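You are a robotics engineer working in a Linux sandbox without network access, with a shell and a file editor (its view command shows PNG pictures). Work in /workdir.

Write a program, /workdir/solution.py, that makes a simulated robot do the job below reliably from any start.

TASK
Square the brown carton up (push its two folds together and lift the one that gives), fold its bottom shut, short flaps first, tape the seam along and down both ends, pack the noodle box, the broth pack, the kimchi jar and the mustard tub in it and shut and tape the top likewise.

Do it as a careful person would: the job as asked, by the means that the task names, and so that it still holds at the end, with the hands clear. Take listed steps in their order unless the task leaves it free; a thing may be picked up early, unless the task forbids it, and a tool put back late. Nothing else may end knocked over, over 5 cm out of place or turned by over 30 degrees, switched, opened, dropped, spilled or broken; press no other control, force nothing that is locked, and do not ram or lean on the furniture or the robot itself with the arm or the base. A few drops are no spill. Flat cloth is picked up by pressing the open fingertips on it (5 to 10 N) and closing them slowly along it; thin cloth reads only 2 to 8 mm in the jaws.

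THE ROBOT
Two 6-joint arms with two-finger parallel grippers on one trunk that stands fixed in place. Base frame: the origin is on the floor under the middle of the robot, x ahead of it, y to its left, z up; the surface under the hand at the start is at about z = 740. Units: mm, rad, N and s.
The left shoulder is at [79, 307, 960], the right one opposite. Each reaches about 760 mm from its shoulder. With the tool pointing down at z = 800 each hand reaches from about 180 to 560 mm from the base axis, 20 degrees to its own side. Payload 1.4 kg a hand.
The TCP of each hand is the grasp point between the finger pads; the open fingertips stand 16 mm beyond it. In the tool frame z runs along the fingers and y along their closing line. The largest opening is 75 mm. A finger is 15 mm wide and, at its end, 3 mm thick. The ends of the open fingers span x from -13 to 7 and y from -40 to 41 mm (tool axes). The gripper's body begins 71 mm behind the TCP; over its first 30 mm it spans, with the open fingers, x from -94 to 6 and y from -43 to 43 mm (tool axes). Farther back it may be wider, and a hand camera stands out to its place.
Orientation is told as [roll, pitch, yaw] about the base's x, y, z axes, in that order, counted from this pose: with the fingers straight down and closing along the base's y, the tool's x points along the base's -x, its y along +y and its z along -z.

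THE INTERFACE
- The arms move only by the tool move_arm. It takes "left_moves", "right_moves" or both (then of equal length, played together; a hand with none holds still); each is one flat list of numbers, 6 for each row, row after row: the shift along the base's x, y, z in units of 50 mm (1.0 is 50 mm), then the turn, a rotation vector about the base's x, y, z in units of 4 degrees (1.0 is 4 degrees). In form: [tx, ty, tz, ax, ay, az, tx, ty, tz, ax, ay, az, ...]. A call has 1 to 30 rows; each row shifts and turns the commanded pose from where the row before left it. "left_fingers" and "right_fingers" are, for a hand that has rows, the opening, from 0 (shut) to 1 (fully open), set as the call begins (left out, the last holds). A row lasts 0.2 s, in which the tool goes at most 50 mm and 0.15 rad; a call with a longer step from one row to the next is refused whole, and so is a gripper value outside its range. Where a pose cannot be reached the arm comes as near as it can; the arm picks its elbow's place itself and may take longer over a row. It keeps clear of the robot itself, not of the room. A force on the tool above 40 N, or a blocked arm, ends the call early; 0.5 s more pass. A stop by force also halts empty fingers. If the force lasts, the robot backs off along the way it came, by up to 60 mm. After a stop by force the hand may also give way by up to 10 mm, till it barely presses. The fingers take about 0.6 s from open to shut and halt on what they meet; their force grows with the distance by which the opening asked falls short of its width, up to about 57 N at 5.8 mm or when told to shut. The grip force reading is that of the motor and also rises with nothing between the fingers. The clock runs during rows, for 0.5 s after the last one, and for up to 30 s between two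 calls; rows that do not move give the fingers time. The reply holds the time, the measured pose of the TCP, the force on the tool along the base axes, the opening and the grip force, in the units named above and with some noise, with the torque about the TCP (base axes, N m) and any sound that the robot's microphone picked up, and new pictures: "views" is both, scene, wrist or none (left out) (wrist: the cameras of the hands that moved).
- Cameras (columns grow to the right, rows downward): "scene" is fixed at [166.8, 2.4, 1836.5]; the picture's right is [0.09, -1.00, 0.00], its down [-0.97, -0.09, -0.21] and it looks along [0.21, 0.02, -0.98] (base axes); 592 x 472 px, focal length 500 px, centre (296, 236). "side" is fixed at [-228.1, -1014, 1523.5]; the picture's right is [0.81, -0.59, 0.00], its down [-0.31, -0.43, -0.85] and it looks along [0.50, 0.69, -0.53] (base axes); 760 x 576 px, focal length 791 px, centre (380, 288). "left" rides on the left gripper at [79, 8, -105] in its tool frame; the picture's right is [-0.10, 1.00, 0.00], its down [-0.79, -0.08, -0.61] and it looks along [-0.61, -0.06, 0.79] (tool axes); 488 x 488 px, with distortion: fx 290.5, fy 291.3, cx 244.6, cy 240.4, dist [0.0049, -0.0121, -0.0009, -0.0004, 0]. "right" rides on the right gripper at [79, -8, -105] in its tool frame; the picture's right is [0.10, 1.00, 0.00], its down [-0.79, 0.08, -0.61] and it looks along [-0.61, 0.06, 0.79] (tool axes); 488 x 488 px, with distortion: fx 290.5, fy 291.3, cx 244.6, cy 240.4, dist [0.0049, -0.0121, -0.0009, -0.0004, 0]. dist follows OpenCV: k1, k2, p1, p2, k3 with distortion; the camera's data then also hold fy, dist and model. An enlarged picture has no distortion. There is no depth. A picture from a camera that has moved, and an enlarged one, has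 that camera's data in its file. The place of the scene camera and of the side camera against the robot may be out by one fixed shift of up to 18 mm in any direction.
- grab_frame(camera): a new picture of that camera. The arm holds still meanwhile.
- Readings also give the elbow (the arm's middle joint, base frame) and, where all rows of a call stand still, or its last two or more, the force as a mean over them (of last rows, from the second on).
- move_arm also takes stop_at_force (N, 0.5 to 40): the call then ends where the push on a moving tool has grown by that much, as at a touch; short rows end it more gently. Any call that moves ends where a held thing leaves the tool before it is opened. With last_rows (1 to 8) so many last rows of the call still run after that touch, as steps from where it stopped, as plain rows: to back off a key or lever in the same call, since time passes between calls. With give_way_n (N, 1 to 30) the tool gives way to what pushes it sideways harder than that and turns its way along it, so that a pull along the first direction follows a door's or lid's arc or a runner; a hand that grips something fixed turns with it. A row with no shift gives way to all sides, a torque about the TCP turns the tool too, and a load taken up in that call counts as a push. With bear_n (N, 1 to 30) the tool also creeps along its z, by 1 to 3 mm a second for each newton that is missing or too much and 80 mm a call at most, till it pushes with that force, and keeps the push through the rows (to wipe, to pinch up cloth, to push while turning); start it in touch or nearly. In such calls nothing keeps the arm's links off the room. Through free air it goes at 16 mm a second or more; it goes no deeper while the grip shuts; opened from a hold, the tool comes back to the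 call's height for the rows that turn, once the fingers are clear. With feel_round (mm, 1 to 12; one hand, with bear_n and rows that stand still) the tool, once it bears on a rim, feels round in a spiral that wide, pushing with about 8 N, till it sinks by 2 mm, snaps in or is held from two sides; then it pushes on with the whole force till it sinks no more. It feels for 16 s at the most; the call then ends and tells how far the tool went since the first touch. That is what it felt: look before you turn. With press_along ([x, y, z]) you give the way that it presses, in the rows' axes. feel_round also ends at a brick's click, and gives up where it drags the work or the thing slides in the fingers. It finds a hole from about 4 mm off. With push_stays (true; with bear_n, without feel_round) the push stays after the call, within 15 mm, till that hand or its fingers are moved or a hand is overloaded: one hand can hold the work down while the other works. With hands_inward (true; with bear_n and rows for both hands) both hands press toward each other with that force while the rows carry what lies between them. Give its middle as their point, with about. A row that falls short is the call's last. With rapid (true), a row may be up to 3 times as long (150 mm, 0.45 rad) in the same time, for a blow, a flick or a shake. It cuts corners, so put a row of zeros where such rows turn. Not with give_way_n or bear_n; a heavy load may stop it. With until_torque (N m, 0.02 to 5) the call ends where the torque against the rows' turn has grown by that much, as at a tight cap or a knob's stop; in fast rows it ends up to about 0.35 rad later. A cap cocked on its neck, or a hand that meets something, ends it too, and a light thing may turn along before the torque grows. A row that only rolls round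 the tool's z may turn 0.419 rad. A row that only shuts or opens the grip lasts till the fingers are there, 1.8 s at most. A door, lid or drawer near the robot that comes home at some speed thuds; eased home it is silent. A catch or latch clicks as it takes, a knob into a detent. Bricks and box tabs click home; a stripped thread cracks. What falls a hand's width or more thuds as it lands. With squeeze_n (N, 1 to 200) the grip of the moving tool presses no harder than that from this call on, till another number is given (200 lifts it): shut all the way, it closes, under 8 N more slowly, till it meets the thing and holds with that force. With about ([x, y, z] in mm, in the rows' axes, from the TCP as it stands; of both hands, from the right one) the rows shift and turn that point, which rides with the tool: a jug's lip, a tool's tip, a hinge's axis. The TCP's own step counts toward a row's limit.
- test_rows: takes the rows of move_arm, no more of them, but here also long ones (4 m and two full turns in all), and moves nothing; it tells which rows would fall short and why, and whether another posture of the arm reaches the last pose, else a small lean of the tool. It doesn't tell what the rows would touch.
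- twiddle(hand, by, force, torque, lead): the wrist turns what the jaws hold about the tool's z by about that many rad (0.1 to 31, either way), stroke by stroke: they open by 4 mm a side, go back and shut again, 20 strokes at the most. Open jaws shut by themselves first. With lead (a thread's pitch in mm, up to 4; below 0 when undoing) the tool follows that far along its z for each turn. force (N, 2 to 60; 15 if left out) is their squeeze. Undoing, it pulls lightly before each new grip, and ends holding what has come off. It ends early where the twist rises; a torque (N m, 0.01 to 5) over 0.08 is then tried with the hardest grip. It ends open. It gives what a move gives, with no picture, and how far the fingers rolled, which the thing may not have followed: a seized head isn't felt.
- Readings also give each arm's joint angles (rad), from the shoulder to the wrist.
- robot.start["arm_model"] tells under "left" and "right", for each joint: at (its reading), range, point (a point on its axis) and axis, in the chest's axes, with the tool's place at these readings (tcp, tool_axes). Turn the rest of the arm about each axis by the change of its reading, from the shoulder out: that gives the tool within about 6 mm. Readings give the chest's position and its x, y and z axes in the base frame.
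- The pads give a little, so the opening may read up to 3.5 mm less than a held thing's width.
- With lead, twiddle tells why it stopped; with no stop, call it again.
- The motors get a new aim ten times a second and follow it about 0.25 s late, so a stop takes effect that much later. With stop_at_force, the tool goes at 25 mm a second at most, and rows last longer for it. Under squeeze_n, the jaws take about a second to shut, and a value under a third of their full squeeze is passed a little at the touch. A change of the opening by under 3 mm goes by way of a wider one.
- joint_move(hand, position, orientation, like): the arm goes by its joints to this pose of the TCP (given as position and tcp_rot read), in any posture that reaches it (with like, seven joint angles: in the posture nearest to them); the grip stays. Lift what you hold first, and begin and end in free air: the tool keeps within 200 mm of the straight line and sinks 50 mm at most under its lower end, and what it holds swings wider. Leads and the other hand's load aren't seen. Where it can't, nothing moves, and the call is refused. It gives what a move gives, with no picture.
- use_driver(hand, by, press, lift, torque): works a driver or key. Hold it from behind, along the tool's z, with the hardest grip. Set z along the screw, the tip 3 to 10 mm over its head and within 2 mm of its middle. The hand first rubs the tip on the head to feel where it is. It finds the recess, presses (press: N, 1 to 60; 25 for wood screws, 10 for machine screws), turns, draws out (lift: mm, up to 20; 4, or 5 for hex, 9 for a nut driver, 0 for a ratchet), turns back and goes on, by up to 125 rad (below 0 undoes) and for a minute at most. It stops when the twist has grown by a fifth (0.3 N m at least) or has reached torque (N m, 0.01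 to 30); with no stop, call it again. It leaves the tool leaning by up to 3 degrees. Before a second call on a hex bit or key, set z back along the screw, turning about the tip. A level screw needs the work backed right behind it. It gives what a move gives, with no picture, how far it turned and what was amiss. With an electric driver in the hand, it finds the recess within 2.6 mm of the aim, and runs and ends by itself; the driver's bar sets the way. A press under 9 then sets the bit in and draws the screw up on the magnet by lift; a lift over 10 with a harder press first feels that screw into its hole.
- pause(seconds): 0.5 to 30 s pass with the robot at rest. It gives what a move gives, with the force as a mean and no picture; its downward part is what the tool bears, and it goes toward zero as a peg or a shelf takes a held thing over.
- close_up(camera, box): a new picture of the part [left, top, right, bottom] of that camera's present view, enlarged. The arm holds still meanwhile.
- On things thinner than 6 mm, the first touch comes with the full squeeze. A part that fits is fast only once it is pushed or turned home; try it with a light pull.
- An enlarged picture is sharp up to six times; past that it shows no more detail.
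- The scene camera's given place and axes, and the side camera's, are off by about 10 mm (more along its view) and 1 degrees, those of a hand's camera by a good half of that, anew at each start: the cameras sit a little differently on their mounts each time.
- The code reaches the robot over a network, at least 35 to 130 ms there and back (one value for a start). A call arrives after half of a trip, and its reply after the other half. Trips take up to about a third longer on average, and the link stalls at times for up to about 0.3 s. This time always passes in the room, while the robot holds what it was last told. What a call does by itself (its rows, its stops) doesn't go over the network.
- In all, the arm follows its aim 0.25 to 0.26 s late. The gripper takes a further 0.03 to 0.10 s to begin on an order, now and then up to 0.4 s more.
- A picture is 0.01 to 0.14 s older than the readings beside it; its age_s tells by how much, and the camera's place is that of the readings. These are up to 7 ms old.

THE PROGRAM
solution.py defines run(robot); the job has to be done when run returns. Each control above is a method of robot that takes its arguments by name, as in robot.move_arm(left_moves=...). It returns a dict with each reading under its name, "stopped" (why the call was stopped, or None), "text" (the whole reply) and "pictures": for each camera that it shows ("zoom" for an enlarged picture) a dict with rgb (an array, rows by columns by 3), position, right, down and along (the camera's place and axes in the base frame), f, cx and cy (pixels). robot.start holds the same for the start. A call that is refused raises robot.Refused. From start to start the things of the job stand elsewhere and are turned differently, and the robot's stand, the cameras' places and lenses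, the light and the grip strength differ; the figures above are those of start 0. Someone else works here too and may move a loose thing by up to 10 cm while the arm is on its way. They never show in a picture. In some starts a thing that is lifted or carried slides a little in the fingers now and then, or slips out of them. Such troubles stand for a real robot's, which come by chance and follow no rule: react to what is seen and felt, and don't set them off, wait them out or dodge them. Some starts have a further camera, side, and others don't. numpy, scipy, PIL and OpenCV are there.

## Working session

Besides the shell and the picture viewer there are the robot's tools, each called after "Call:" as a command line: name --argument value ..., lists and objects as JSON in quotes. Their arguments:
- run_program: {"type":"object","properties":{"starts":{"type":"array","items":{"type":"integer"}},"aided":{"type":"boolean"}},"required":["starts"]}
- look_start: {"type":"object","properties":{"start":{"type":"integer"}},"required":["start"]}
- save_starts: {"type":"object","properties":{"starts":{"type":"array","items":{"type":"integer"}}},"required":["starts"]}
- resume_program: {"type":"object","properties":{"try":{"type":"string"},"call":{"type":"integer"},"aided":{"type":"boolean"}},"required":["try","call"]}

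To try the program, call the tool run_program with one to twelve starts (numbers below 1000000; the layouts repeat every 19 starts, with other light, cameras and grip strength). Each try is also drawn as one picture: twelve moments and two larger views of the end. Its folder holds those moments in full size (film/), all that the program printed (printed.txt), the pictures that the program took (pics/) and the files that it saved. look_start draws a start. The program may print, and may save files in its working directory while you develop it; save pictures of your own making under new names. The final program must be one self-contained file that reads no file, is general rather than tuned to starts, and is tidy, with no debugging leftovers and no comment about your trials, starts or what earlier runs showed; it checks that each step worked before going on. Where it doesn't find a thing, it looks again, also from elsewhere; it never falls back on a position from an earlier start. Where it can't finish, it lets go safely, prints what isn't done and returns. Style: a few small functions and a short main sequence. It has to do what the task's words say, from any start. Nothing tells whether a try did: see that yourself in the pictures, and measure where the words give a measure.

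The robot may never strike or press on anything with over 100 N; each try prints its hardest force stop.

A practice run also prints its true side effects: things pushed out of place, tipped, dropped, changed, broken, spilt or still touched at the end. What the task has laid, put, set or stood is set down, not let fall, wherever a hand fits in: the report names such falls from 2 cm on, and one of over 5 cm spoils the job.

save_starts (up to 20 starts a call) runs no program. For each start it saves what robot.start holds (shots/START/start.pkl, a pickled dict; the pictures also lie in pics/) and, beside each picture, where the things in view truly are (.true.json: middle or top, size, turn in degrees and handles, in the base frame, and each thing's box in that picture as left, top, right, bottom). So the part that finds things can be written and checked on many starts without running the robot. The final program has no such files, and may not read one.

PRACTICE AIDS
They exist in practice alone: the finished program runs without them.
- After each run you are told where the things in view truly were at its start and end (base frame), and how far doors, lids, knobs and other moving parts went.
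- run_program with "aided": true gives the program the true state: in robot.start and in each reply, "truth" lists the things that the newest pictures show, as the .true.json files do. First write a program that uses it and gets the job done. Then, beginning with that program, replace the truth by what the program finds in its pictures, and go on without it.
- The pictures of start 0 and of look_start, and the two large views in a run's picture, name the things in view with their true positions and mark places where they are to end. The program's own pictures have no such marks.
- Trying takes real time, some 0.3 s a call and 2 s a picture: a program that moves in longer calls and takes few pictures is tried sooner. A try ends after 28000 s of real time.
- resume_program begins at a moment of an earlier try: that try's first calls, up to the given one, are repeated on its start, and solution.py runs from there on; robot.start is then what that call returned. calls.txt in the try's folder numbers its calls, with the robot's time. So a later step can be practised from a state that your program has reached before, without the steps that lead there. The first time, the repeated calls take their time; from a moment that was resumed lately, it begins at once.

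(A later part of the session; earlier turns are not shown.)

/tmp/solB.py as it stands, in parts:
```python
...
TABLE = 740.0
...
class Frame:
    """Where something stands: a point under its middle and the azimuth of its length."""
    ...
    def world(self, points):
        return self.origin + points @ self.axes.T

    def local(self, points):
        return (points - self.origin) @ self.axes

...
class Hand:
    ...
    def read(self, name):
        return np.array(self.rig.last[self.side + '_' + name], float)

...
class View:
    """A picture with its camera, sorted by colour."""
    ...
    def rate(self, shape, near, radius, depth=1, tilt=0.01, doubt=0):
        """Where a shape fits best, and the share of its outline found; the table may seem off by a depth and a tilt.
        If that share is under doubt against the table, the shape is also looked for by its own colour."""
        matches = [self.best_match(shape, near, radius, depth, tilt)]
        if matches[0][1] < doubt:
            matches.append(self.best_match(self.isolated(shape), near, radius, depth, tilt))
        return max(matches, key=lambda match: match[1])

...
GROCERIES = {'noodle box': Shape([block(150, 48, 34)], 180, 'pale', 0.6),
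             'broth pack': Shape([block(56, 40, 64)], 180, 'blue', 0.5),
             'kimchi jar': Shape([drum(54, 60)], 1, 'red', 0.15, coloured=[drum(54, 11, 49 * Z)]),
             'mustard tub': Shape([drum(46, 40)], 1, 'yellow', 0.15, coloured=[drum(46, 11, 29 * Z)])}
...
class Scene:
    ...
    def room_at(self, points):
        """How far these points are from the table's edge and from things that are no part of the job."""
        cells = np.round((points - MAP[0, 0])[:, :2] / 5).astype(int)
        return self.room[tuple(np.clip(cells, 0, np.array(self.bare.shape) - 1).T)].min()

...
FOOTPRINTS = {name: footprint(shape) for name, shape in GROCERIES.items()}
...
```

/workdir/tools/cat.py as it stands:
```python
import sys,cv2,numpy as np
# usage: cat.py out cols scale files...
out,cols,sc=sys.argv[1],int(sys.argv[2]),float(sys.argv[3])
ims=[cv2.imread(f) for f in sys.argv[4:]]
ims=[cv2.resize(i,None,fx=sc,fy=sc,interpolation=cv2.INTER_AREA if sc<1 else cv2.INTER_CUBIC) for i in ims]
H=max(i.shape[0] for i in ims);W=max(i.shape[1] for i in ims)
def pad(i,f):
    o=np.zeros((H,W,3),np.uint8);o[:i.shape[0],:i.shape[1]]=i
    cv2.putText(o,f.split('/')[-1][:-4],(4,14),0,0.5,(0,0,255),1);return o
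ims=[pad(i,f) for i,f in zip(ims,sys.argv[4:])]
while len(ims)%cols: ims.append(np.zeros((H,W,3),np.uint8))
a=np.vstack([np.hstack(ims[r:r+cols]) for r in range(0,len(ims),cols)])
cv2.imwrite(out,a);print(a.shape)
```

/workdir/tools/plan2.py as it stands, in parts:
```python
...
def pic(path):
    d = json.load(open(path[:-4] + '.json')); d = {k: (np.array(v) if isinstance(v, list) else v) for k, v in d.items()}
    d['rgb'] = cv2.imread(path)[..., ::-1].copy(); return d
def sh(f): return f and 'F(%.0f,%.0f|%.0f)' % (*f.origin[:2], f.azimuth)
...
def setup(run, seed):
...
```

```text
truly, at the start (base frame, mm): brown carton middle [450.0, -175.0, 742.0], turned -90.0 degrees; noodle box middle [396.0, 88.0, 757.0], turned 0.0 degrees; brown carton inside top [400.0, -175.0, 818.0], turned -90.0 degrees; broth pack middle [619.0, 63.0, 772.0], turned -35.0 degrees; kimchi jar middle [408.0, -4.0, 770.0], turned -122.0 degrees; mustard tub middle [546.0, 166.0, 760.0], turned 133.0 degrees; brown carton front bottom flap middle [356.0, -175.0, 742.0], turned to 0.0 degrees (shut 90.0, open 0.0); brown carton back bottom flap middle [356.0, -325.0, 751.0], turned to 0.0 degrees (shut 90.0, open 0.0); brown carton left bottom flap middle [360.0, -140.0, 748.0], turned to 0.0 degrees (shut 90.0, open 0.0); brown carton left wall middle [450.0, -140.0, 748.0], turned to 2.0 degrees (shut 90.0, open 0.0); brown carton back wall middle [450.0, -325.0, 751.0], turned to 178.0 degrees (shut 90.0, open 0.0); splash pan middle [375.0, 260.0, 749.0], turned -78.0 degrees; brown carton front top flap middle [544.0, -175.0, 742.0], turned to 0.0 degrees (shut 90.0, open 0.0); brown carton left top flap middle [540.0, -140.0, 748.0], turned to 0.0 degrees (shut 90.0, open 0.0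); brown carton back top flap middle [544.0, -325.0, 751.0], turned to 0.0 degrees (shut 90.0, open 0.0); red tape gun middle [448.0, -509.0, 769.0], turned 5.0 degrees
truly, at the end (base frame, mm): brown carton middle [437.0, -123.0, 797.0], turned -35.0 degrees; noodle box middle [397.0, -163.0, 764.0], turned -36.0 degrees; brown carton inside top [393.0, -186.0, 748.0], turned -35.0 degrees; broth pack middle [369.0, -215.0, 775.0], turned -34.0 degrees; kimchi jar middle [408.0, -169.0, 811.0], turned -138.0 degrees; mustard tub middle [370.0, -210.0, 827.0], turned 27.0 degrees; tie ring middle [358.0, 435.0, 746.0], turned -45.0 degrees; brown carton back wall middle [353.0, -252.0, 797.0], turned to 92.2 degrees (shut 90.0, open 0.0); red tape gun middle [455.0, -522.0, 769.0], turned 6.0 degrees; brown carton back top flap middle [375.0, -220.0, 853.0], turned to 90.2 degrees (shut 90.0, open 0.0); brown carton right top flap middle [455.0, -231.0, 848.0], turned to 92.3 degrees (shut 90.0, open 0.0); brown carton left top flap middle [335.0, -144.0, 846.0], turned to 94.6 degrees (shut 90.0, open 0.0); splash pan middle [375.0, 260.0, 749.0], turned -78.0 degrees
truly, parts that move: brown carton front bottom flap turns from 90 (shut) to 0 (open) degrees: 0 at the start, 0 to 90.5 on the way, 90 at the end; brown carton back bottom flap turns from 90 (shut) to 0 (open) degrees: 0 at the start, -30.4 to 90.6 on the way, 90 at the end; brown carton left bottom flap turns from 90 (shut) to 0 (open) degrees: 0 at the start, 0 to 154.4 on the way, 89.7 at the end; brown carton left wall turns from 90 (shut) to 0 (open) degrees: 2 at the start, 2 to 135 on the way, 87.8 at the end; brown carton back wall turns from 90 (shut) to 0 (open) degrees: 178 at the start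, 45 to 178 on the way, 92.2 at the end; brown carton front top flap turns from 90 (shut) to 0 (open) degrees: 0 at the start, -25.8 to 90.5 on the way, 90.5 at the end; brown carton left top flap turns from 90 (shut) to 0 (open) degrees: 0 at the start, -1.3 to 152.3 on the way, 94.6 at the end; brown carton back top flap turns from 90 (shut) to 0 (open) degrees: 0 at the start, -0.9 to 90.5 on the way, 90.2 at the end
Mishap: stopped in row 1 (right hand): the held thing left the tool; the commanded pose is now the measured one
Mishap: stopped in row 2 (right hand): the held thing left the tool; the commanded pose is now the measured one

start 144: the program ran to its end; ended at 1080 s after 501 calls; force stops 0; side effects: none; picture: runs/090_start144/film.png
truly, at the start (base frame, mm): brown carton middle [315.0, -206.0, 742.0], turned -92.0 degrees; noodle box middle [350.0, 59.0, 757.0], turned -86.0 degrees; brown carton inside top [265.0, -204.0, 818.0], turned -92.0 degrees; broth pack middle [442.0, -8.0, 772.0], turned 45.0 degrees; kimchi jar middle [220.0, -1.0, 770.0], turned -58.0 degrees; mustard tub middle [429.0, 169.0, 760.0], turned -130.0 degrees; brown carton back wall middle [309.0, -356.0, 751.0], turned to 178.0 degrees (shut 90.0, open 0.0); brown carton back bottom flap middle [215.0, -352.0, 751.0], turned to 0.0 degrees (shut 90.0, open 0.0); brown carton front bottom flap middle [221.0, -203.0, 742.0], turned to 0.0 degrees (shut 90.0, open 0.0); brown carton left wall middle [316.0, -171.0, 748.0], turned to 2.0 degrees (shut 90.0, open 0.0); brown carton left bottom flap middle [226.0, -168.0, 748.0], turned to 0.0 degrees (shut 90.0, open 0.0); brown carton back top flap middle [403.0, -360.0, 751.0], turned to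 0.0 degrees (shut 90.0, open 0.0); brown carton front top flap middle [409.0, -210.0, 742.0], turned to 0.0 degrees (shut 90.0, open 0.0); brown carton left top flap middle [406.0, -175.0, 748.0], turned to 0.0 degrees (shut 90.0, open 0.0); splash pan middle [275.0, 260.0, 749.0], turned -78.0 degrees; red tape gun middle [396.0, -535.0, 769.0], turned 2.0 degrees
truly, at the end (base frame, mm): brown carton middle [450.0, -111.0, 797.0], turned -45.0 degrees; noodle box middle [410.0, -150.0, 764.0], turned 135.0 degrees; broth pack middle [370.0, -188.0, 775.0], turned -46.0 degrees; kimchi jar middle [413.0, -150.0, 811.0], turned 78.0 degrees; mustard tub middle [376.0, -190.0, 827.0], turned 115.0 degrees; tie ring middle [258.0, 435.0, 746.0], turned -45.0 degrees; red tape gun middle [387.0, -541.0, 769.0], turned 2.0 degrees; splash pan middle [275.0, 260.0, 749.0], turned -78.0 degrees; cup washer foot middle [435.0, 385.0, 759.0], turned -90.0 degrees; brown carton back wall middle [346.0, -224.0, 797.0], turned to 92.6 degrees (shut 90.0, open 0.0); brown carton back top flap middle [373.0, -197.0, 853.0], turned to 90.2 degrees (shut 90.0, open 0.0); brown carton right top flap middle [449.0, -221.0, 845.0], turned to 96.0 degrees (shut 90.0, open 0.0)
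truly, parts that move: brown carton back wall turns from 90 (shut) to 0 (open) degrees: 178 at the start, 45 to 178 on the way, 92.6 at the end; brown carton back bottom flap turns from 90 (shut) to 0 (open) degrees: 0 at the start, -34.9 to 90.7 on the way, 90 at the end; brown carton front bottom flap turns from 90 (shut) to 0 (open) degrees: 0 at the start, -1.5 to 90.6 on the way, 90 at the end; brown carton left wall turns from 90 (shut) to 0 (open) degrees: 2 at the start, 2 to 135 on the way, 87.4 at the end; brown carton left bottom flap turns from 90 (shut) to 0 (open) degrees: 0 at the start, 0 to 161.2 on the way, 89.7 at the end; brown carton back top flap turns from 90 (shut) to 0 (open) degrees: 0 at the start, -1.2 to 90.5 on the way, 90.2 at the end; brown carton front top flap turns from 90 (shut) to 0 (open) degrees: 0 at the start, -33.4 to 90.4 on the way, 90.4 at the end; brown carton left top flap turns from 90 (shut) to 0 (open) degrees: 0 at the start, 0 to 152.4 on the way, 92 at the end

start 152: the program ran to its end; ended at 1239 s after 595 calls; force stops 0; side effects: none; picture: runs/090_start152/film.png
truly, at the start (base frame, mm): brown carton middle [448.0, -195.0, 742.0], turned -107.0 degrees; noodle box middle [392.0, 62.0, 757.0], turned -1.0 degrees; brown carton inside top [400.0, -180.0, 818.0], turned -107.0 degrees; broth pack middle [307.0, -72.0, 772.0], turned 24.0 degrees; kimchi jar middle [460.0, -22.0, 770.0], turned -100.0 degrees; mustard tub middle [569.0, -18.0, 760.0], turned 170.0 degrees; tie ring middle [358.0, 385.0, 746.0], turned -45.0 degrees; brown carton back bottom flap middle [314.0, -310.0, 751.0], turned to 0.0 degrees (shut 90.0, open 0.0); brown carton front bottom flap middle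 [358.0, -167.0, 742.0], turned to 0.0 degrees (shut 90.0, open 0.0); brown carton back wall middle [403.0, -338.0, 751.0], turned to 178.0 degrees (shut 90.0, open 0.0); brown carton left bottom flap middle [372.0, -135.0, 748.0], turned to 0.0 degrees (shut 90.0, open 0.0); splash pan middle [375.0, 210.0, 749.0], turned -78.0 degrees; brown carton left wall middle [458.0, -162.0, 748.0], turned to 2.0 degrees (shut 90.0, open 0.0); cup washer foot middle [535.0, 335.0, 759.0], turned -90.0 degrees; brown carton back top flap middle [493.0, -366.0, 751.0], turned to 0.0 degrees (shut 90.0, open 0.0); brown carton front top flap middle [537.0, -223.0, 742.0], turned to 0.0 degrees (shut 90.0, open 0.0)
truly, at the end (base frame, mm): brown carton middle [453.0, -100.0, 797.0], turned -40.0 degrees; noodle box middle [414.0, -142.0, 764.0], turned 136.0 degrees; brown carton inside top [403.0, -158.0, 748.0], turned -40.0 degrees; broth pack middle [379.0, -186.0, 775.0], turned -44.0 degrees; kimchi jar middle [417.0, -145.0, 811.0], turned 43.0 degrees; mustard tub middle [380.0, -184.0, 827.0], turned 60.0 degrees; tie ring middle [358.0, 385.0, 746.0], turned -45.0 degrees; brown carton back wall middle [358.0, -221.0, 797.0], turned to 92.6 degrees (shut 90.0, open 0.0); brown carton back top flap middle [383.0, -192.0, 853.0], turned to 90.3 degrees (shut 90.0, open 0.0); red tape gun middle [504.0, -580.0, 769.0], turned 2.0 degrees
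truly, parts that move: brown carton back bottom flap turns from 90 (shut) to 0 (open) degrees: 0 at the start, -30.8 to 90.7 on the way, 90 at the end; brown carton front bottom flap turns from 90 (shut) to 0 (open) degrees: 0 at the start, 0 to 90.6 on the way, 90 at the end; brown carton back wall turns from 90 (shut) to 0 (open) degrees: 178 at the start, 45 to 178 on the way, 92.6 at the end; brown carton left bottom flap turns from 90 (shut) to 0 (open) degrees: 0 at the start, 0 to 161.3 on the way, 89.7 at the end; brown carton left wall turns from 90 (shut) to 0 (open) degrees: 2 at the start, 2 to 135.1 on the way, 87.4 at the end; brown carton back top flap turns from 90 (shut) to 0 (open) degrees: 0 at the start, -1 to 90.5 on the way, 90.3 at the end; brown carton front top flap turns from 90 (shut) to 0 (open) degrees: 0 at the start, -28.1 to 90.4 on the way, 90.3 at the end; brown carton left top flap turns from 90 (shut) to 0 (open) degrees: 0 at the start, 0 to 152.5 on the way, 92 at the end
Mishap: the broth pack is not where it was
Mishap: stopped in row 8 (left hand): the held thing left the tool; the commanded pose is now the measured one

start 153: the program ran to its end; ended at 1172 s after 583 calls; force stops 0; side effects: none; picture: runs/090_start153/film.png
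truly, at the start (base frame, mm): brown carton middle [355.0, -78.0, 742.0], turned -73.0 degrees; noodle box middle [334.0, 205.0, 757.0], turned 17.0 degrees; brown carton inside top [307.0, -93.0, 818.0], turned -73.0 degrees; broth pack middle [284.0, 83.0, 772.0], turned -2.0 degrees; kimchi jar middle [368.0, 99.0, 770.0], turned 83.0 degrees; mustard tub middle [506.0, 127.0, 760.0], turned 123.0 degrees; tie ring middle [308.0, 535.0, 746.0], turned -45.0 degrees; splash pan middle [325.0, 360.0, 749.0], turned -78.0 degrees; brown carton front bottom flap middle [265.0, -107.0, 742.0], turned to 0.0 degrees (shut 90.0, open 0.0); brown carton back bottom flap middle [310.0, -250.0, 751.0], turned to 0.0 degrees (shut 90.0, open 0.0); brown carton left bottom flap middle [258.0, -72.0, 748.0], turned to 0.0 degrees (shut 90.0, open 0.0); brown carton back wall middle [400.0, -221.0, 751.0], turned to 178.0 degrees (shut 90.0, open 0.0); brown carton left wall middle [344.0, -45.0, 748.0], turned to 2.0 degrees (shut 90.0, open 0.0); brown carton right bottom flap middle [324.0, -282.0, 744.0], turned to -0.0 degrees (shut 90.0, open 0.0); cup washer foot middle [485.0, 485.0, 759.0], turned -90.0 degrees; brown carton right wall middle [410.0, -255.0, 744.0], turned to 2.0 degrees (shut 90.0, open 0.0)
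truly, at the end (base frame, mm): brown carton middle [474.0, -104.0, 797.0], turned -40.0 degrees; noodle box middle [442.0, -152.0, 764.0], turned 142.0 degrees; brown carton inside top [425.0, -163.0, 748.0], turned -40.0 degrees; broth pack middle [406.0, -196.0, 775.0], turned -34.0 degrees; kimchi jar middle [441.0, -147.0, 811.0], turned 63.0 degrees; mustard tub middle [407.0, -196.0, 827.0], turned 16.0 degrees; tie ring middle [308.0, 535.0, 746.0], turned -45.0 degrees; splash pan middle [325.0, 360.0, 749.0], turned -78.0 degrees; pickled radish pot middle [205.0, -795.0, 763.0], turned -90.0 degrees; kimchi pot middle [115.0, -795.0, 763.0], turned -90.0 degrees; red tape gun middle [442.0, -434.0, 769.0], turned -3.0 degrees; bean sprout pot middle [295.0, -795.0, 763.0], turned -90.0 degrees; cup washer foot middle [485.0, 485.0, 759.0], turned -90.0 degrees; brown carton back wall middle [381.0, -227.0, 797.0], turned to 92.6 degrees (shut 90.0, open 0.0); brown carton back top flap middle [405.0, -197.0, 853.0], turned to 90.1 degrees (shut 90.0, open 0.0); seaweed pot middle [205.0, -885.0, 763.0], turned -90.0 degrees
truly, parts that move: brown carton front bottom flap turns from 90 (shut) to 0 (open) degrees: 0 at the start, 0 to 90.5 on the way, 90 at the end; brown carton back bottom flap turns from 90 (shut) to 0 (open) degrees: 0 at the start, -32.6 to 90.6 on the way, 90 at the end; brown carton left bottom flap turns from 90 (shut) to 0 (open) degrees: 0 at the start, 0 to 161.5 on the way, 89.7 at the end; brown carton back wall turns from 90 (shut) to 0 (open) degrees: 178 at the start, 45 to 178 on the way, 92.6 at the end; brown carton left wall turns from 90 (shut) to 0 (open) degrees: 2 at the start, 2 to 135 on the way, 87.4 at the end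; brown carton right bottom flap turns from 90 (shut) to 0 (open) degrees: -0 at the start, -0 to 159.7 on the way, 89.7 at the end; brown carton right wall turns from 90 (shut) to 0 (open) degrees: 2 at the start, 2 to 135 on the way, 87.4 at the end; brown carton left top flap turns from 90 (shut) to 0 (open) degrees: 0 at the start, 0 to 160.8 on the way, 96.9 at the end
Mishap: the tape tore

start 154: the program ran to its end; ended at 1233 s after 596 calls; force stops 0; side effects: none; picture: runs/090_start154/film.png
truly, at the start (base frame, mm): brown carton middle [384.0, -237.0, 742.0], turned -85.0 degrees; noodle box middle [444.0, 47.0, 757.0], turned 0.0 degrees; brown carton inside top [335.0, -241.0, 818.0], turned -85.0 degrees; broth pack middle [268.0, -35.0, 772.0], turned -41.0 degrees; kimchi jar middle [452.0, -50.0, 770.0], turned -175.0 degrees; mustard tub middle [586.0, 57.0, 760.0], turned -150.0 degrees; tie ring middle [308.0, 385.0, 746.0], turned -45.0 degrees; brown carton back bottom flap middle [303.0, -394.0, 751.0], turned to 0.0 degrees (shut 90.0, open 0.0); brown carton back wall middle [397.0, -386.0, 751.0], turned to 178.0 degrees (shut 90.0, open 0.0); brown carton front bottom flap middle [291.0, -244.0, 742.0], turned to 0.0 degrees (shut 90.0, open 0.0); brown carton left bottom flap middle [292.0, -209.0, 748.0], turned to 0.0 degrees (shut 90.0, open 0.0); brown carton left wall middle [381.0, -202.0, 748.0], turned to 2.0 degrees (shut 90.0, open 0.0); brown carton back top flap middle [490.0, -378.0, 751.0], turned to 0.0 degrees (shut 90.0, open 0.0); splash pan middle [325.0, 210.0, 749.0], turned -78.0 degrees; cup washer foot middle [485.0, 335.0, 759.0], turned -90.0 degrees; brown carton front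 top flap middle [478.0, -229.0, 742.0], turned to 0.0 degrees (shut 90.0, open 0.0)
truly, at the end (base frame, mm): brown carton middle [440.0, -112.0, 797.0], turned -33.0 degrees; noodle box middle [403.0, -151.0, 764.0], turned 146.0 degrees; brown carton inside top [398.0, -176.0, 748.0], turned -33.0 degrees; broth pack middle [376.0, -206.0, 777.0], turned -31.0 degrees; kimchi jar middle [411.0, -162.0, 811.0], turned 173.0 degrees; mustard tub middle [377.0, -206.0, 829.0], turned 106.0 degrees; tie ring middle [308.0, 385.0, 746.0], turned -45.0 degrees; red tape gun middle [460.0, -573.0, 769.0], turned 0.0 degrees; brown carton back wall middle [361.0, -244.0, 797.0], turned to 92.6 degrees (shut 90.0, open 0.0); brown carton back top flap middle [382.0, -212.0, 853.0], turned to 90.2 degrees (shut 90.0, open 0.0)
truly, parts that move: brown carton back bottom flap turns from 90 (shut) to 0 (open) degrees: 0 at the start, -30.7 to 90.4 on the way, 90 at the end; brown carton back wall turns from 90 (shut) to 0 (open) degrees: 178 at the start, 45 to 178 on the way, 92.6 at the end; brown carton front bottom flap turns from 90 (shut) to 0 (open) degrees: 0 at the start, 0 to 90.4 on the way, 90 at the end; brown carton left bottom flap turns from 90 (shut) to 0 (open) degrees: 0 at the start, 0 to 151.9 on the way, 89.7 at the end; brown carton left wall turns from 90 (shut) to 0 (open) degrees: 2 at the start, 2 to 135 on the way, 87.4 at the end; brown carton back top flap turns from 90 (shut) to 0 (open) degrees: 0 at the start, -1.1 to 90.3 on the way, 90.2 at the end; brown carton front top flap turns from 90 (shut) to 0 (open) degrees: 0 at the start, -29 to 90.4 on the way, 90.4 at the end; brown carton left top flap turns from 90 (shut) to 0 (open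) degrees: 0 at the start, -1.5 to 152.3 on the way, 91.7 at the end
Mishap: stopped in row 7 (left hand): the held thing left the tool; the commanded pose is now the measured one
Mishap: stopped in row 7 (left hand): the held thing left the tool; the commanded pose is now the measured one
Mishap: stopped in row 8 (right hand): the held thing left the tool; the commanded pose is now the measured one

start 155: the program ran to its end; ended at 1084 s after 510 calls; force stops 0; side effects: none; picture: runs/090_start155/film.png
truly, at the start (base frame, mm): brown carton middle [322.0, -197.0, 742.0], turned -68.0 degrees; noodle box middle [338.0, -7.0, 757.0], turned 1.0 degrees; brown carton inside top [276.0, -215.0, 818.0], turned -68.0 degrees; broth pack middle [545.0, 107.0, 772.0], turned -138.0 degrees; kimchi jar middle [426.0, 92.0, 770.0], turned 67.0 degrees; mustard tub middle [522.0, 223.0, 760.0], turned -3.0 degrees; tie ring middle [308.0, 435.0, 746.0], turned -45.0 degrees; brown carton left wall middle [309.0, -164.0, 748.0], turned to 2.0 degrees (shut 90.0, open 0.0); brown carton left bottom flap middle [226.0, -198.0, 748.0], turned to 0.0 degrees (shut 90.0, open 0.0); brown carton front bottom flap middle [235.0, -232.0, 742.0], turned to 0.0 degrees (shut 90.0, open 0.0); brown carton left top flap middle [392.0, -130.0, 748.0], turned to 0.0 degrees (shut 90.0, open 0.0); brown carton front top flap middle [409.0, -162.0, 742.0], turned to 0.0 degrees (shut 90.0, open 0.0); brown carton back wall middle [379.0, -336.0, 751.0], turned to 178.0 degrees (shut 90.0, open 0.0); brown carton back bottom flap middle [292.0, -371.0, 751.0], turned to 0.0 degrees (shut 90.0, open 0.0); brown carton back top flap middle [466.0, -300.0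, 751.0], turned to 0.0 degrees (shut 90.0, open 0.0); splash pan middle [325.0, 260.0, 749.0], turned -78.0 degrees
truly, at the end (base frame, mm): brown carton middle [465.0, -100.0, 797.0], turned -41.0 degrees; noodle box middle [430.0, -145.0, 764.0], turned 134.0 degrees; brown carton inside top [415.0, -158.0, 748.0], turned -41.0 degrees; kimchi jar middle [435.0, -143.0, 811.0], turned 48.0 degrees; mustard tub middle [394.0, -185.0, 827.0], turned -114.0 degrees; tie ring middle [308.0, 435.0, 746.0], turned -45.0 degrees; red tape gun middle [389.0, -523.0, 769.0], turned 6.0 degrees; splash pan middle [325.0, 260.0, 749.0], turned -78.0 degrees; brown carton back wall middle [370.0, -220.0, 797.0], turned to 92.5 degrees (shut 90.0, open 0.0); brown carton back top flap middle [395.0, -191.0, 853.0], turned to 90.2 degrees (shut 90.0, open 0.0); cup washer foot middle [485.0, 385.0, 759.0], turned -90.0 degrees
truly, parts that move: brown carton left wall turns from 90 (shut) to 0 (open) degrees: 2 at the start, 2 to 135 on the way, 87.5 at the end; brown carton left bottom flap turns from 90 (shut) to 0 (open) degrees: 0 at the start, 0 to 161.4 on the way, 89.7 at the end; brown carton front bottom flap turns from 90 (shut) to 0 (open) degrees: 0 at the start, 0 to 90.5 on the way, 90 at the end; brown carton left top flap turns from 90 (shut) to 0 (open) degrees: 0 at the start, 0 to 159.8 on the way, 96.6 at the end; brown carton front top flap turns from 90 (shut) to 0 (open) degrees: 0 at the start, -32.3 to 90.5 on the way, 90.5 at the end; brown carton back wall turns from 90 (shut) to 0 (open) degrees: 178 at the start, 45 to 178 on the way, 92.5 at the end; brown carton back bottom flap turns from 90 (shut) to 0 (open) degrees: 0 at the start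, -33.1 to 90.5 on the way, 90 at the end; brown carton back top flap turns from 90 (shut) to 0 (open) degrees: 0 at the start, -0.7 to 90.5 on the way, 90.2 at the end
Mishap: the broth pack is not where it was
```

```bash
cd /workdir; python3 tools/tapes.py 090; cp view/a.png view/b.png; ls runs/090_start141/pics/*.png | tail -32 | xargs -n1 basename | tr '\n' ' '; python3 tools/cat.py view/a.png 6 0.6 $(ls runs/090_start141/pics/*.png | tail -30 | head -24)
```

```text
157_scene.png 165_scene.png 179_scene.png 188_scene.png 190_right.png 192_right.png 194_right.png 204_right.png 206_right.png 208_right.png 290_scene.png 298_scene.png 306_scene.png 316_scene.png 318_left.png 320_left.png 331_scene.png 334_right.png 336_right.png 349_scene.png 351_left.png 354_left.png 356_left.png 358_left.png 360_left.png 370_scene.png 372_scene.png 374_scene.png 376_scene.png 378_scene.png 380_scene.png 382_scene.png (1172, 2130, 3)
```

View /workdir/view/b.png

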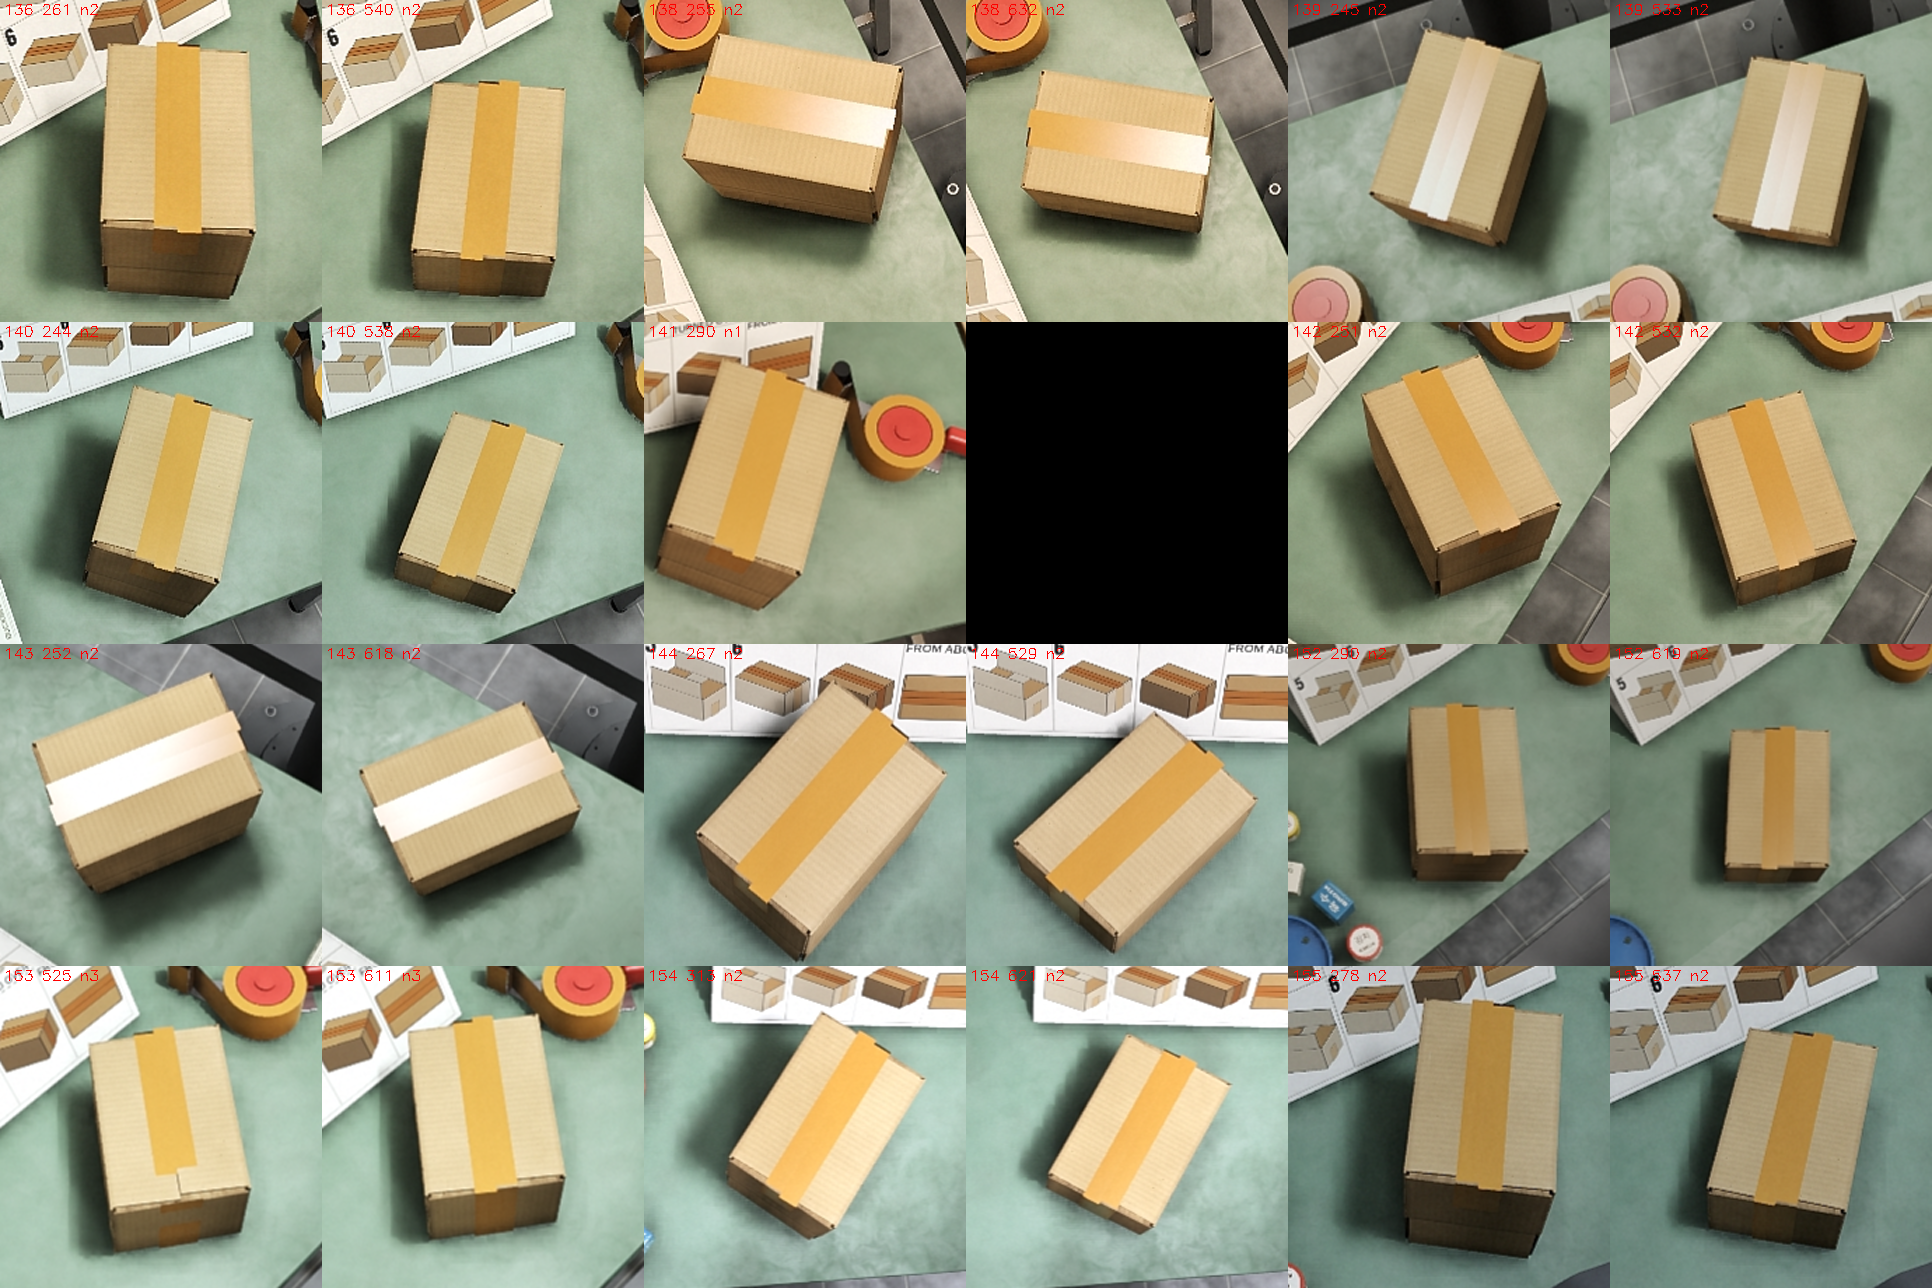

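View /workdir/view/a.png

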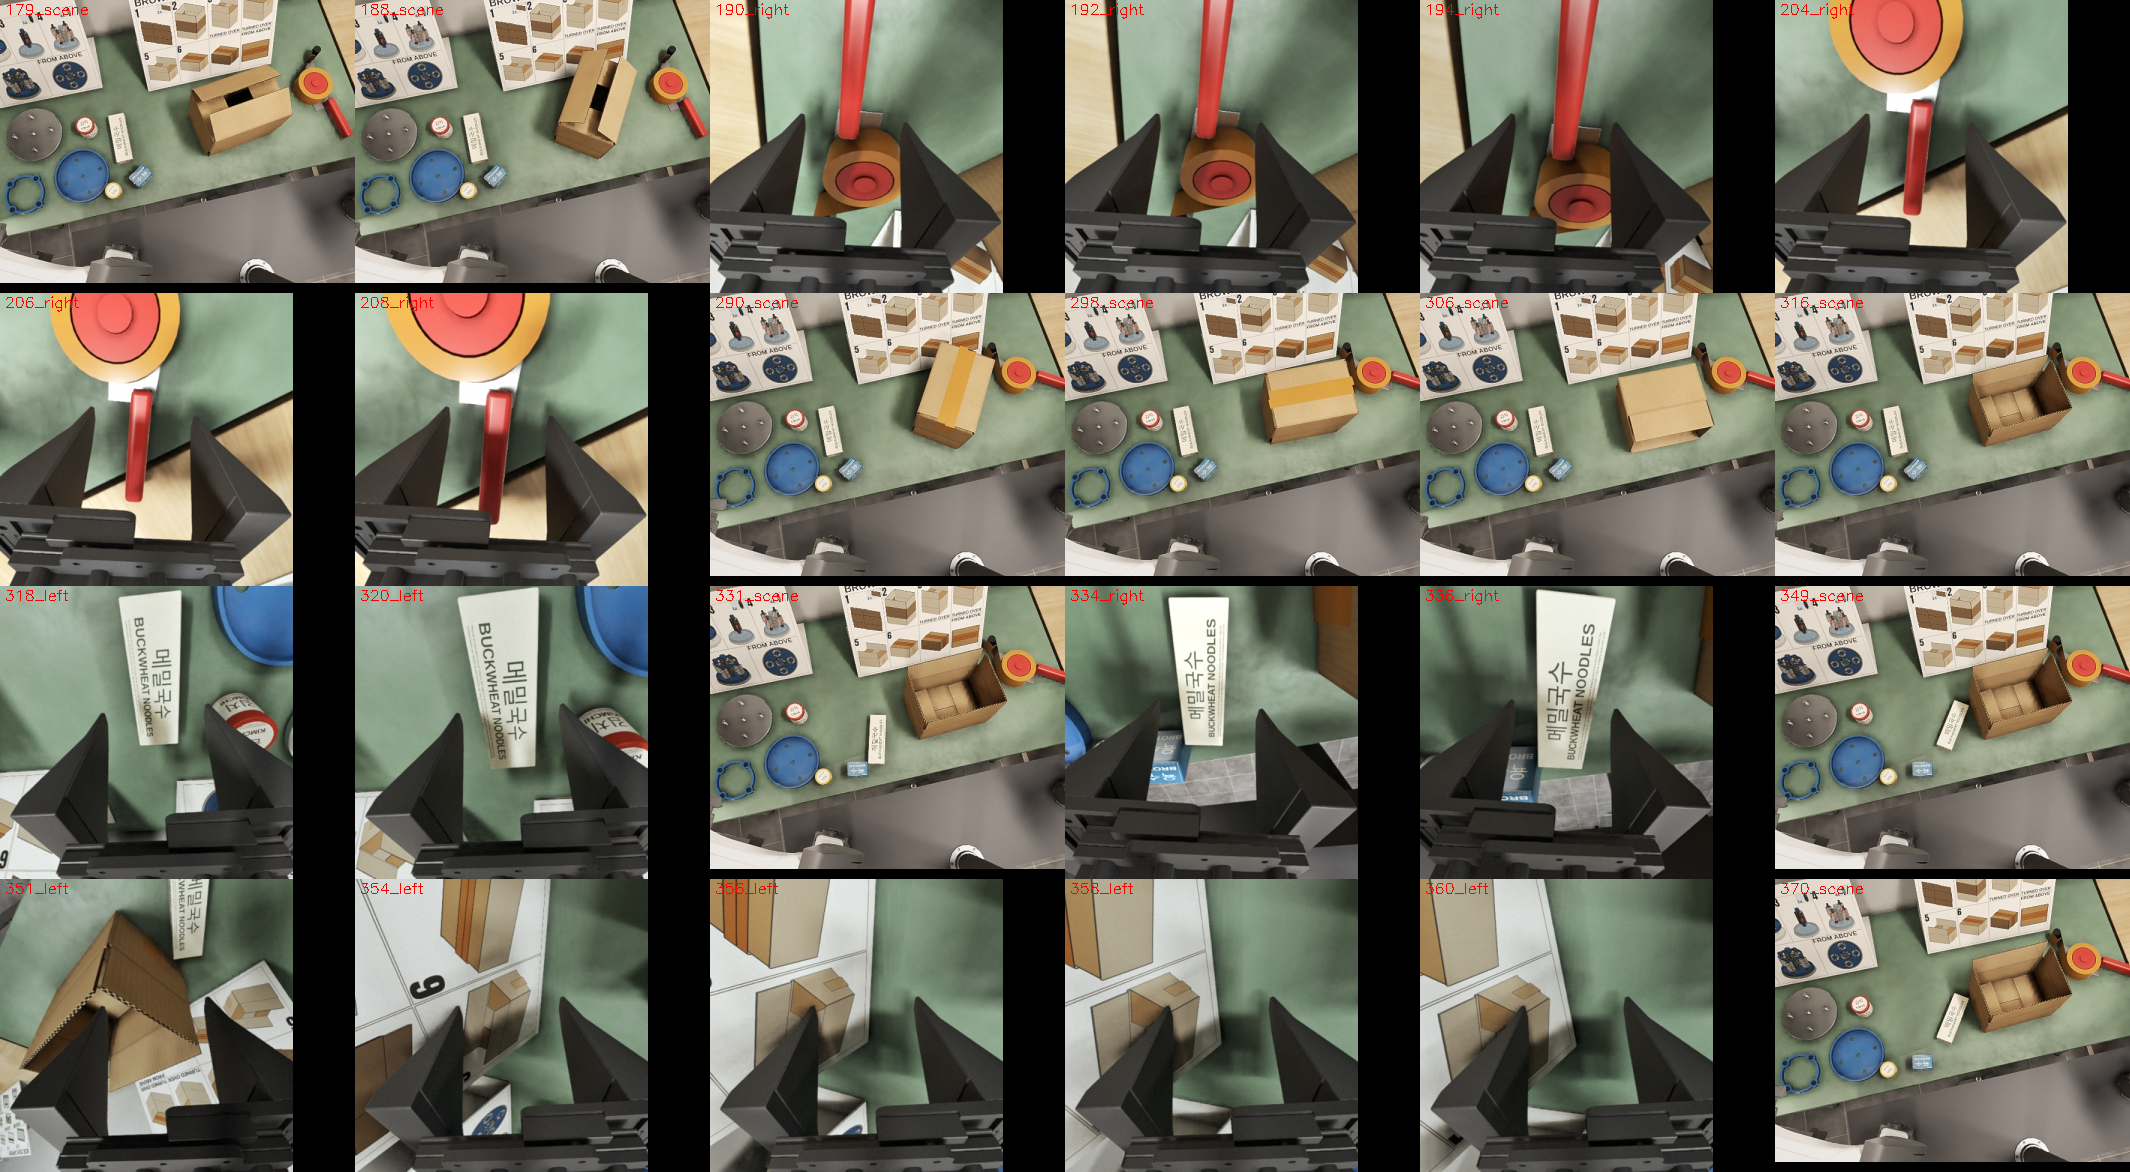

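```bash
cd /workdir; export OMP_NUM_THREADS=1; cat > /tmp/t6.py <<'E'
import sys
sys.argv=['x']; __name__='no'
exec(open('/workdir/tools/plan2.py').read())
sc=setup('090_start141',0); print(sh(sc.leaflet), sh(sc.station), sh(sc.edge))
P='/workdir/runs/090_start141/pics/'
N=GROCERIES['noodle box']
d=pic(P+'351_left.png'); v=View(d); near=d['position']+d['along']*(TABLE-d['position'][2])/d['along'][2]
for c in (near[:2],(400,-20),(400,0),(380,-50)):
    f,s=v.rate(N,Frame(*c),200,25,3,doubt=0.5); print('wrist',np.round(c),sh(f),round(s,2),f and f.origin[2].round(),f and sc.leaflet.local(f.origin).round(), f and np.mean([sc.room_at([p])>0 for p in f.world(FOOTPRINTS['noodle box'])]))
for n in ('354','356','358','360'):
    d=pic(P+n+'_left.png'); v=View(d); near=d['position']+d['along']*(TABLE-d['position'][2])/d['along'][2]
    f,s=v.rate(N,Frame(*near[:2]),130,20,3,doubt=0.5); print(n,near.round(),sh(f),round(s,2),f and sc.leaflet.local(f.origin).round())
for n in ('349','370'):
    v=View(pic(P+n+'_scene.png'),sc.shift)
    for name in GROCERIES:
        f,s=v.rate(GROCERIES[name],Frame(430,130),330); print(n,name,sh(f),round(s,2),sc.leaflet.local(f.origin).round())
E
python3 /tmp/t6.py
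```

```text
F(560,-110|0) F(400,-88|90) F(200,-110|0)
wrist [ 552. -156.] F(598,49|89) 0.42 746.0 [ 38. 159.   6.] 0.0
wrist [400 -20] F(421,74|143) 0.67 752.0 [-139.  185.   12.] 1.0
wrist [400   0] F(593,79|89) 0.65 750.0 [ 33. 189.  10.] 0.0
wrist [380 -50] F(421,74|143) 0.67 752.0 [-139.  185.   12.] 1.0
354 [611. 154. 740.] F(574,77|88) 0.39 [ 14. 187.   2.]
356 [599. 132. 740.] F(600,55|84) 0.44 [ 40. 165.  -8.]
358 [613. 110. 740.] F(622,59|84) 0.46 [ 62. 169.  -1.]
360 [614. 103. 740.] F(628,56|87) 0.44 [ 68. 166.   1.]
349 noodle box F(369,108|146) 1.14 [-191.  218.    0.]
349 broth pack F(361,368|51) 0.35 [-199.  478.    0.]
349 kimchi jar F(465,371|-0) 0.91 [-95. 481.   0.]
349 mustard tub F(255,322|-0) 0.58 [-305.  432.    0.]
370 noodle box F(369,108|147) 1.05 [-191.  218.    0.]
370 broth pack F(361,368|51) 0.35 [-199.  478.    0.]
370 kimchi jar F(465,371|-0) 0.94 [-95. 481.   0.]
370 mustard tub F(255,321|-0) 0.58 [-305.  431.    0.]
```

```bash
cd /workdir; cat tools/tapes.py | head -40; for s in 138 153; do grep -c . runs/090_start$s/calls.txt; done; ls runs/090_start138/pics/*.png | xargs -n1 basename | tr '\n' ' '
```

```text
import sys, glob, os, json, numpy as np, cv2
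tiles = []
for run in sorted(glob.glob('/workdir/runs/%s_start*' % sys.argv[1])):
    grabs = [float(l.split()[1]) for l in open(run + '/calls.txt') if 'grab_frame' in l]
    pics = [p for p in sorted(glob.glob(run + '/pics/*.png')) if not os.path.basename(p).startswith('000')]
    assert len(pics) == len(grabs)
    after = [p for p, t0, t1 in zip(pics[1:], grabs, grabs[1:]) if t1 - t0 > 95 and 'scene' in p]
    row = []
    for p in after[-2:]:
        d = json.load(open(p[:-4] + '.json')); im = cv2.imread(p)
        v = (np.array([405, -150, 860]) - d['position']) @ np.column_stack([d[k] for k in ('right', 'down', 'along')])
        c = (d['f'] * v[:2] / v[2] + (d['cx'], d['cy']))
        t = cv2.resize(cv2.getRectSubPix(im, (230, 230), tuple(map(float, c))), (322, 322), interpolation=cv2.INTER_CUBIC)
        cv2.putText(t, run.split('start')[1] + ' ' + os.path.basename(p)[:3] + ' n%d' % len(after), (3, 14), 0, 0.5, (0, 0, 255), 1); row.append(t)
    tiles += row + [np.zeros((322, 322, 3), np.uint8)] * (2 - len(row))
tiles += [tiles[0] * 0] * (-len(tiles) % 6)
cv2.imwrite('/workdir/view/a.png', np.vstack([np.hstack(tiles[k:k + 6]) for k in range(0, len(tiles), 6)]))
605
583
000_left.png 000_right.png 000_scene.png 000_side.png 002_scene.png 006_scene.png 010_scene.png 012_right.png 017_left.png 019_left.png 034_scene.png 037_left.png 039_left.png 053_scene.png 063_scene.png 098_scene.png 111_scene.png 120_scene.png 134_scene.png 143_scene.png 152_scene.png 154_right.png 156_right.png 158_right.png 168_right.png 170_right.png 172_right.png 255_scene.png 263_scene.png 271_scene.png 279_scene.png 290_scene.png 292_left.png 294_left.png 305_scene.png 308_right.png 310_right.png 323_scene.png 331_scene.png 333_left.png 342_scene.png 345_right.png 347_right.png 360_scene.png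 362_left.png 364_left.png 375_scene.png 378_right.png 380_right.png 382_right.png 395_scene.png 406_scene.png 408_left.png 410_left.png 421_scene.png 424_right.png 426_right.png 438_scene.png 440_left.png 442_left.png 453_scene.png 456_right.png 458_right.png 470_scene.png 472_left.png 475_left.png 477_left.png 488_scene.png 491_right.png 493_right.png 507_scene.png 519_scene.png 526_scene.png 538_scene.png 546_scene.png 548_right.png 550_right.png 552_right.png 554_right.png 632_scene.png 634_right.png 636_right.png 638_right.png 647_right.png 
```

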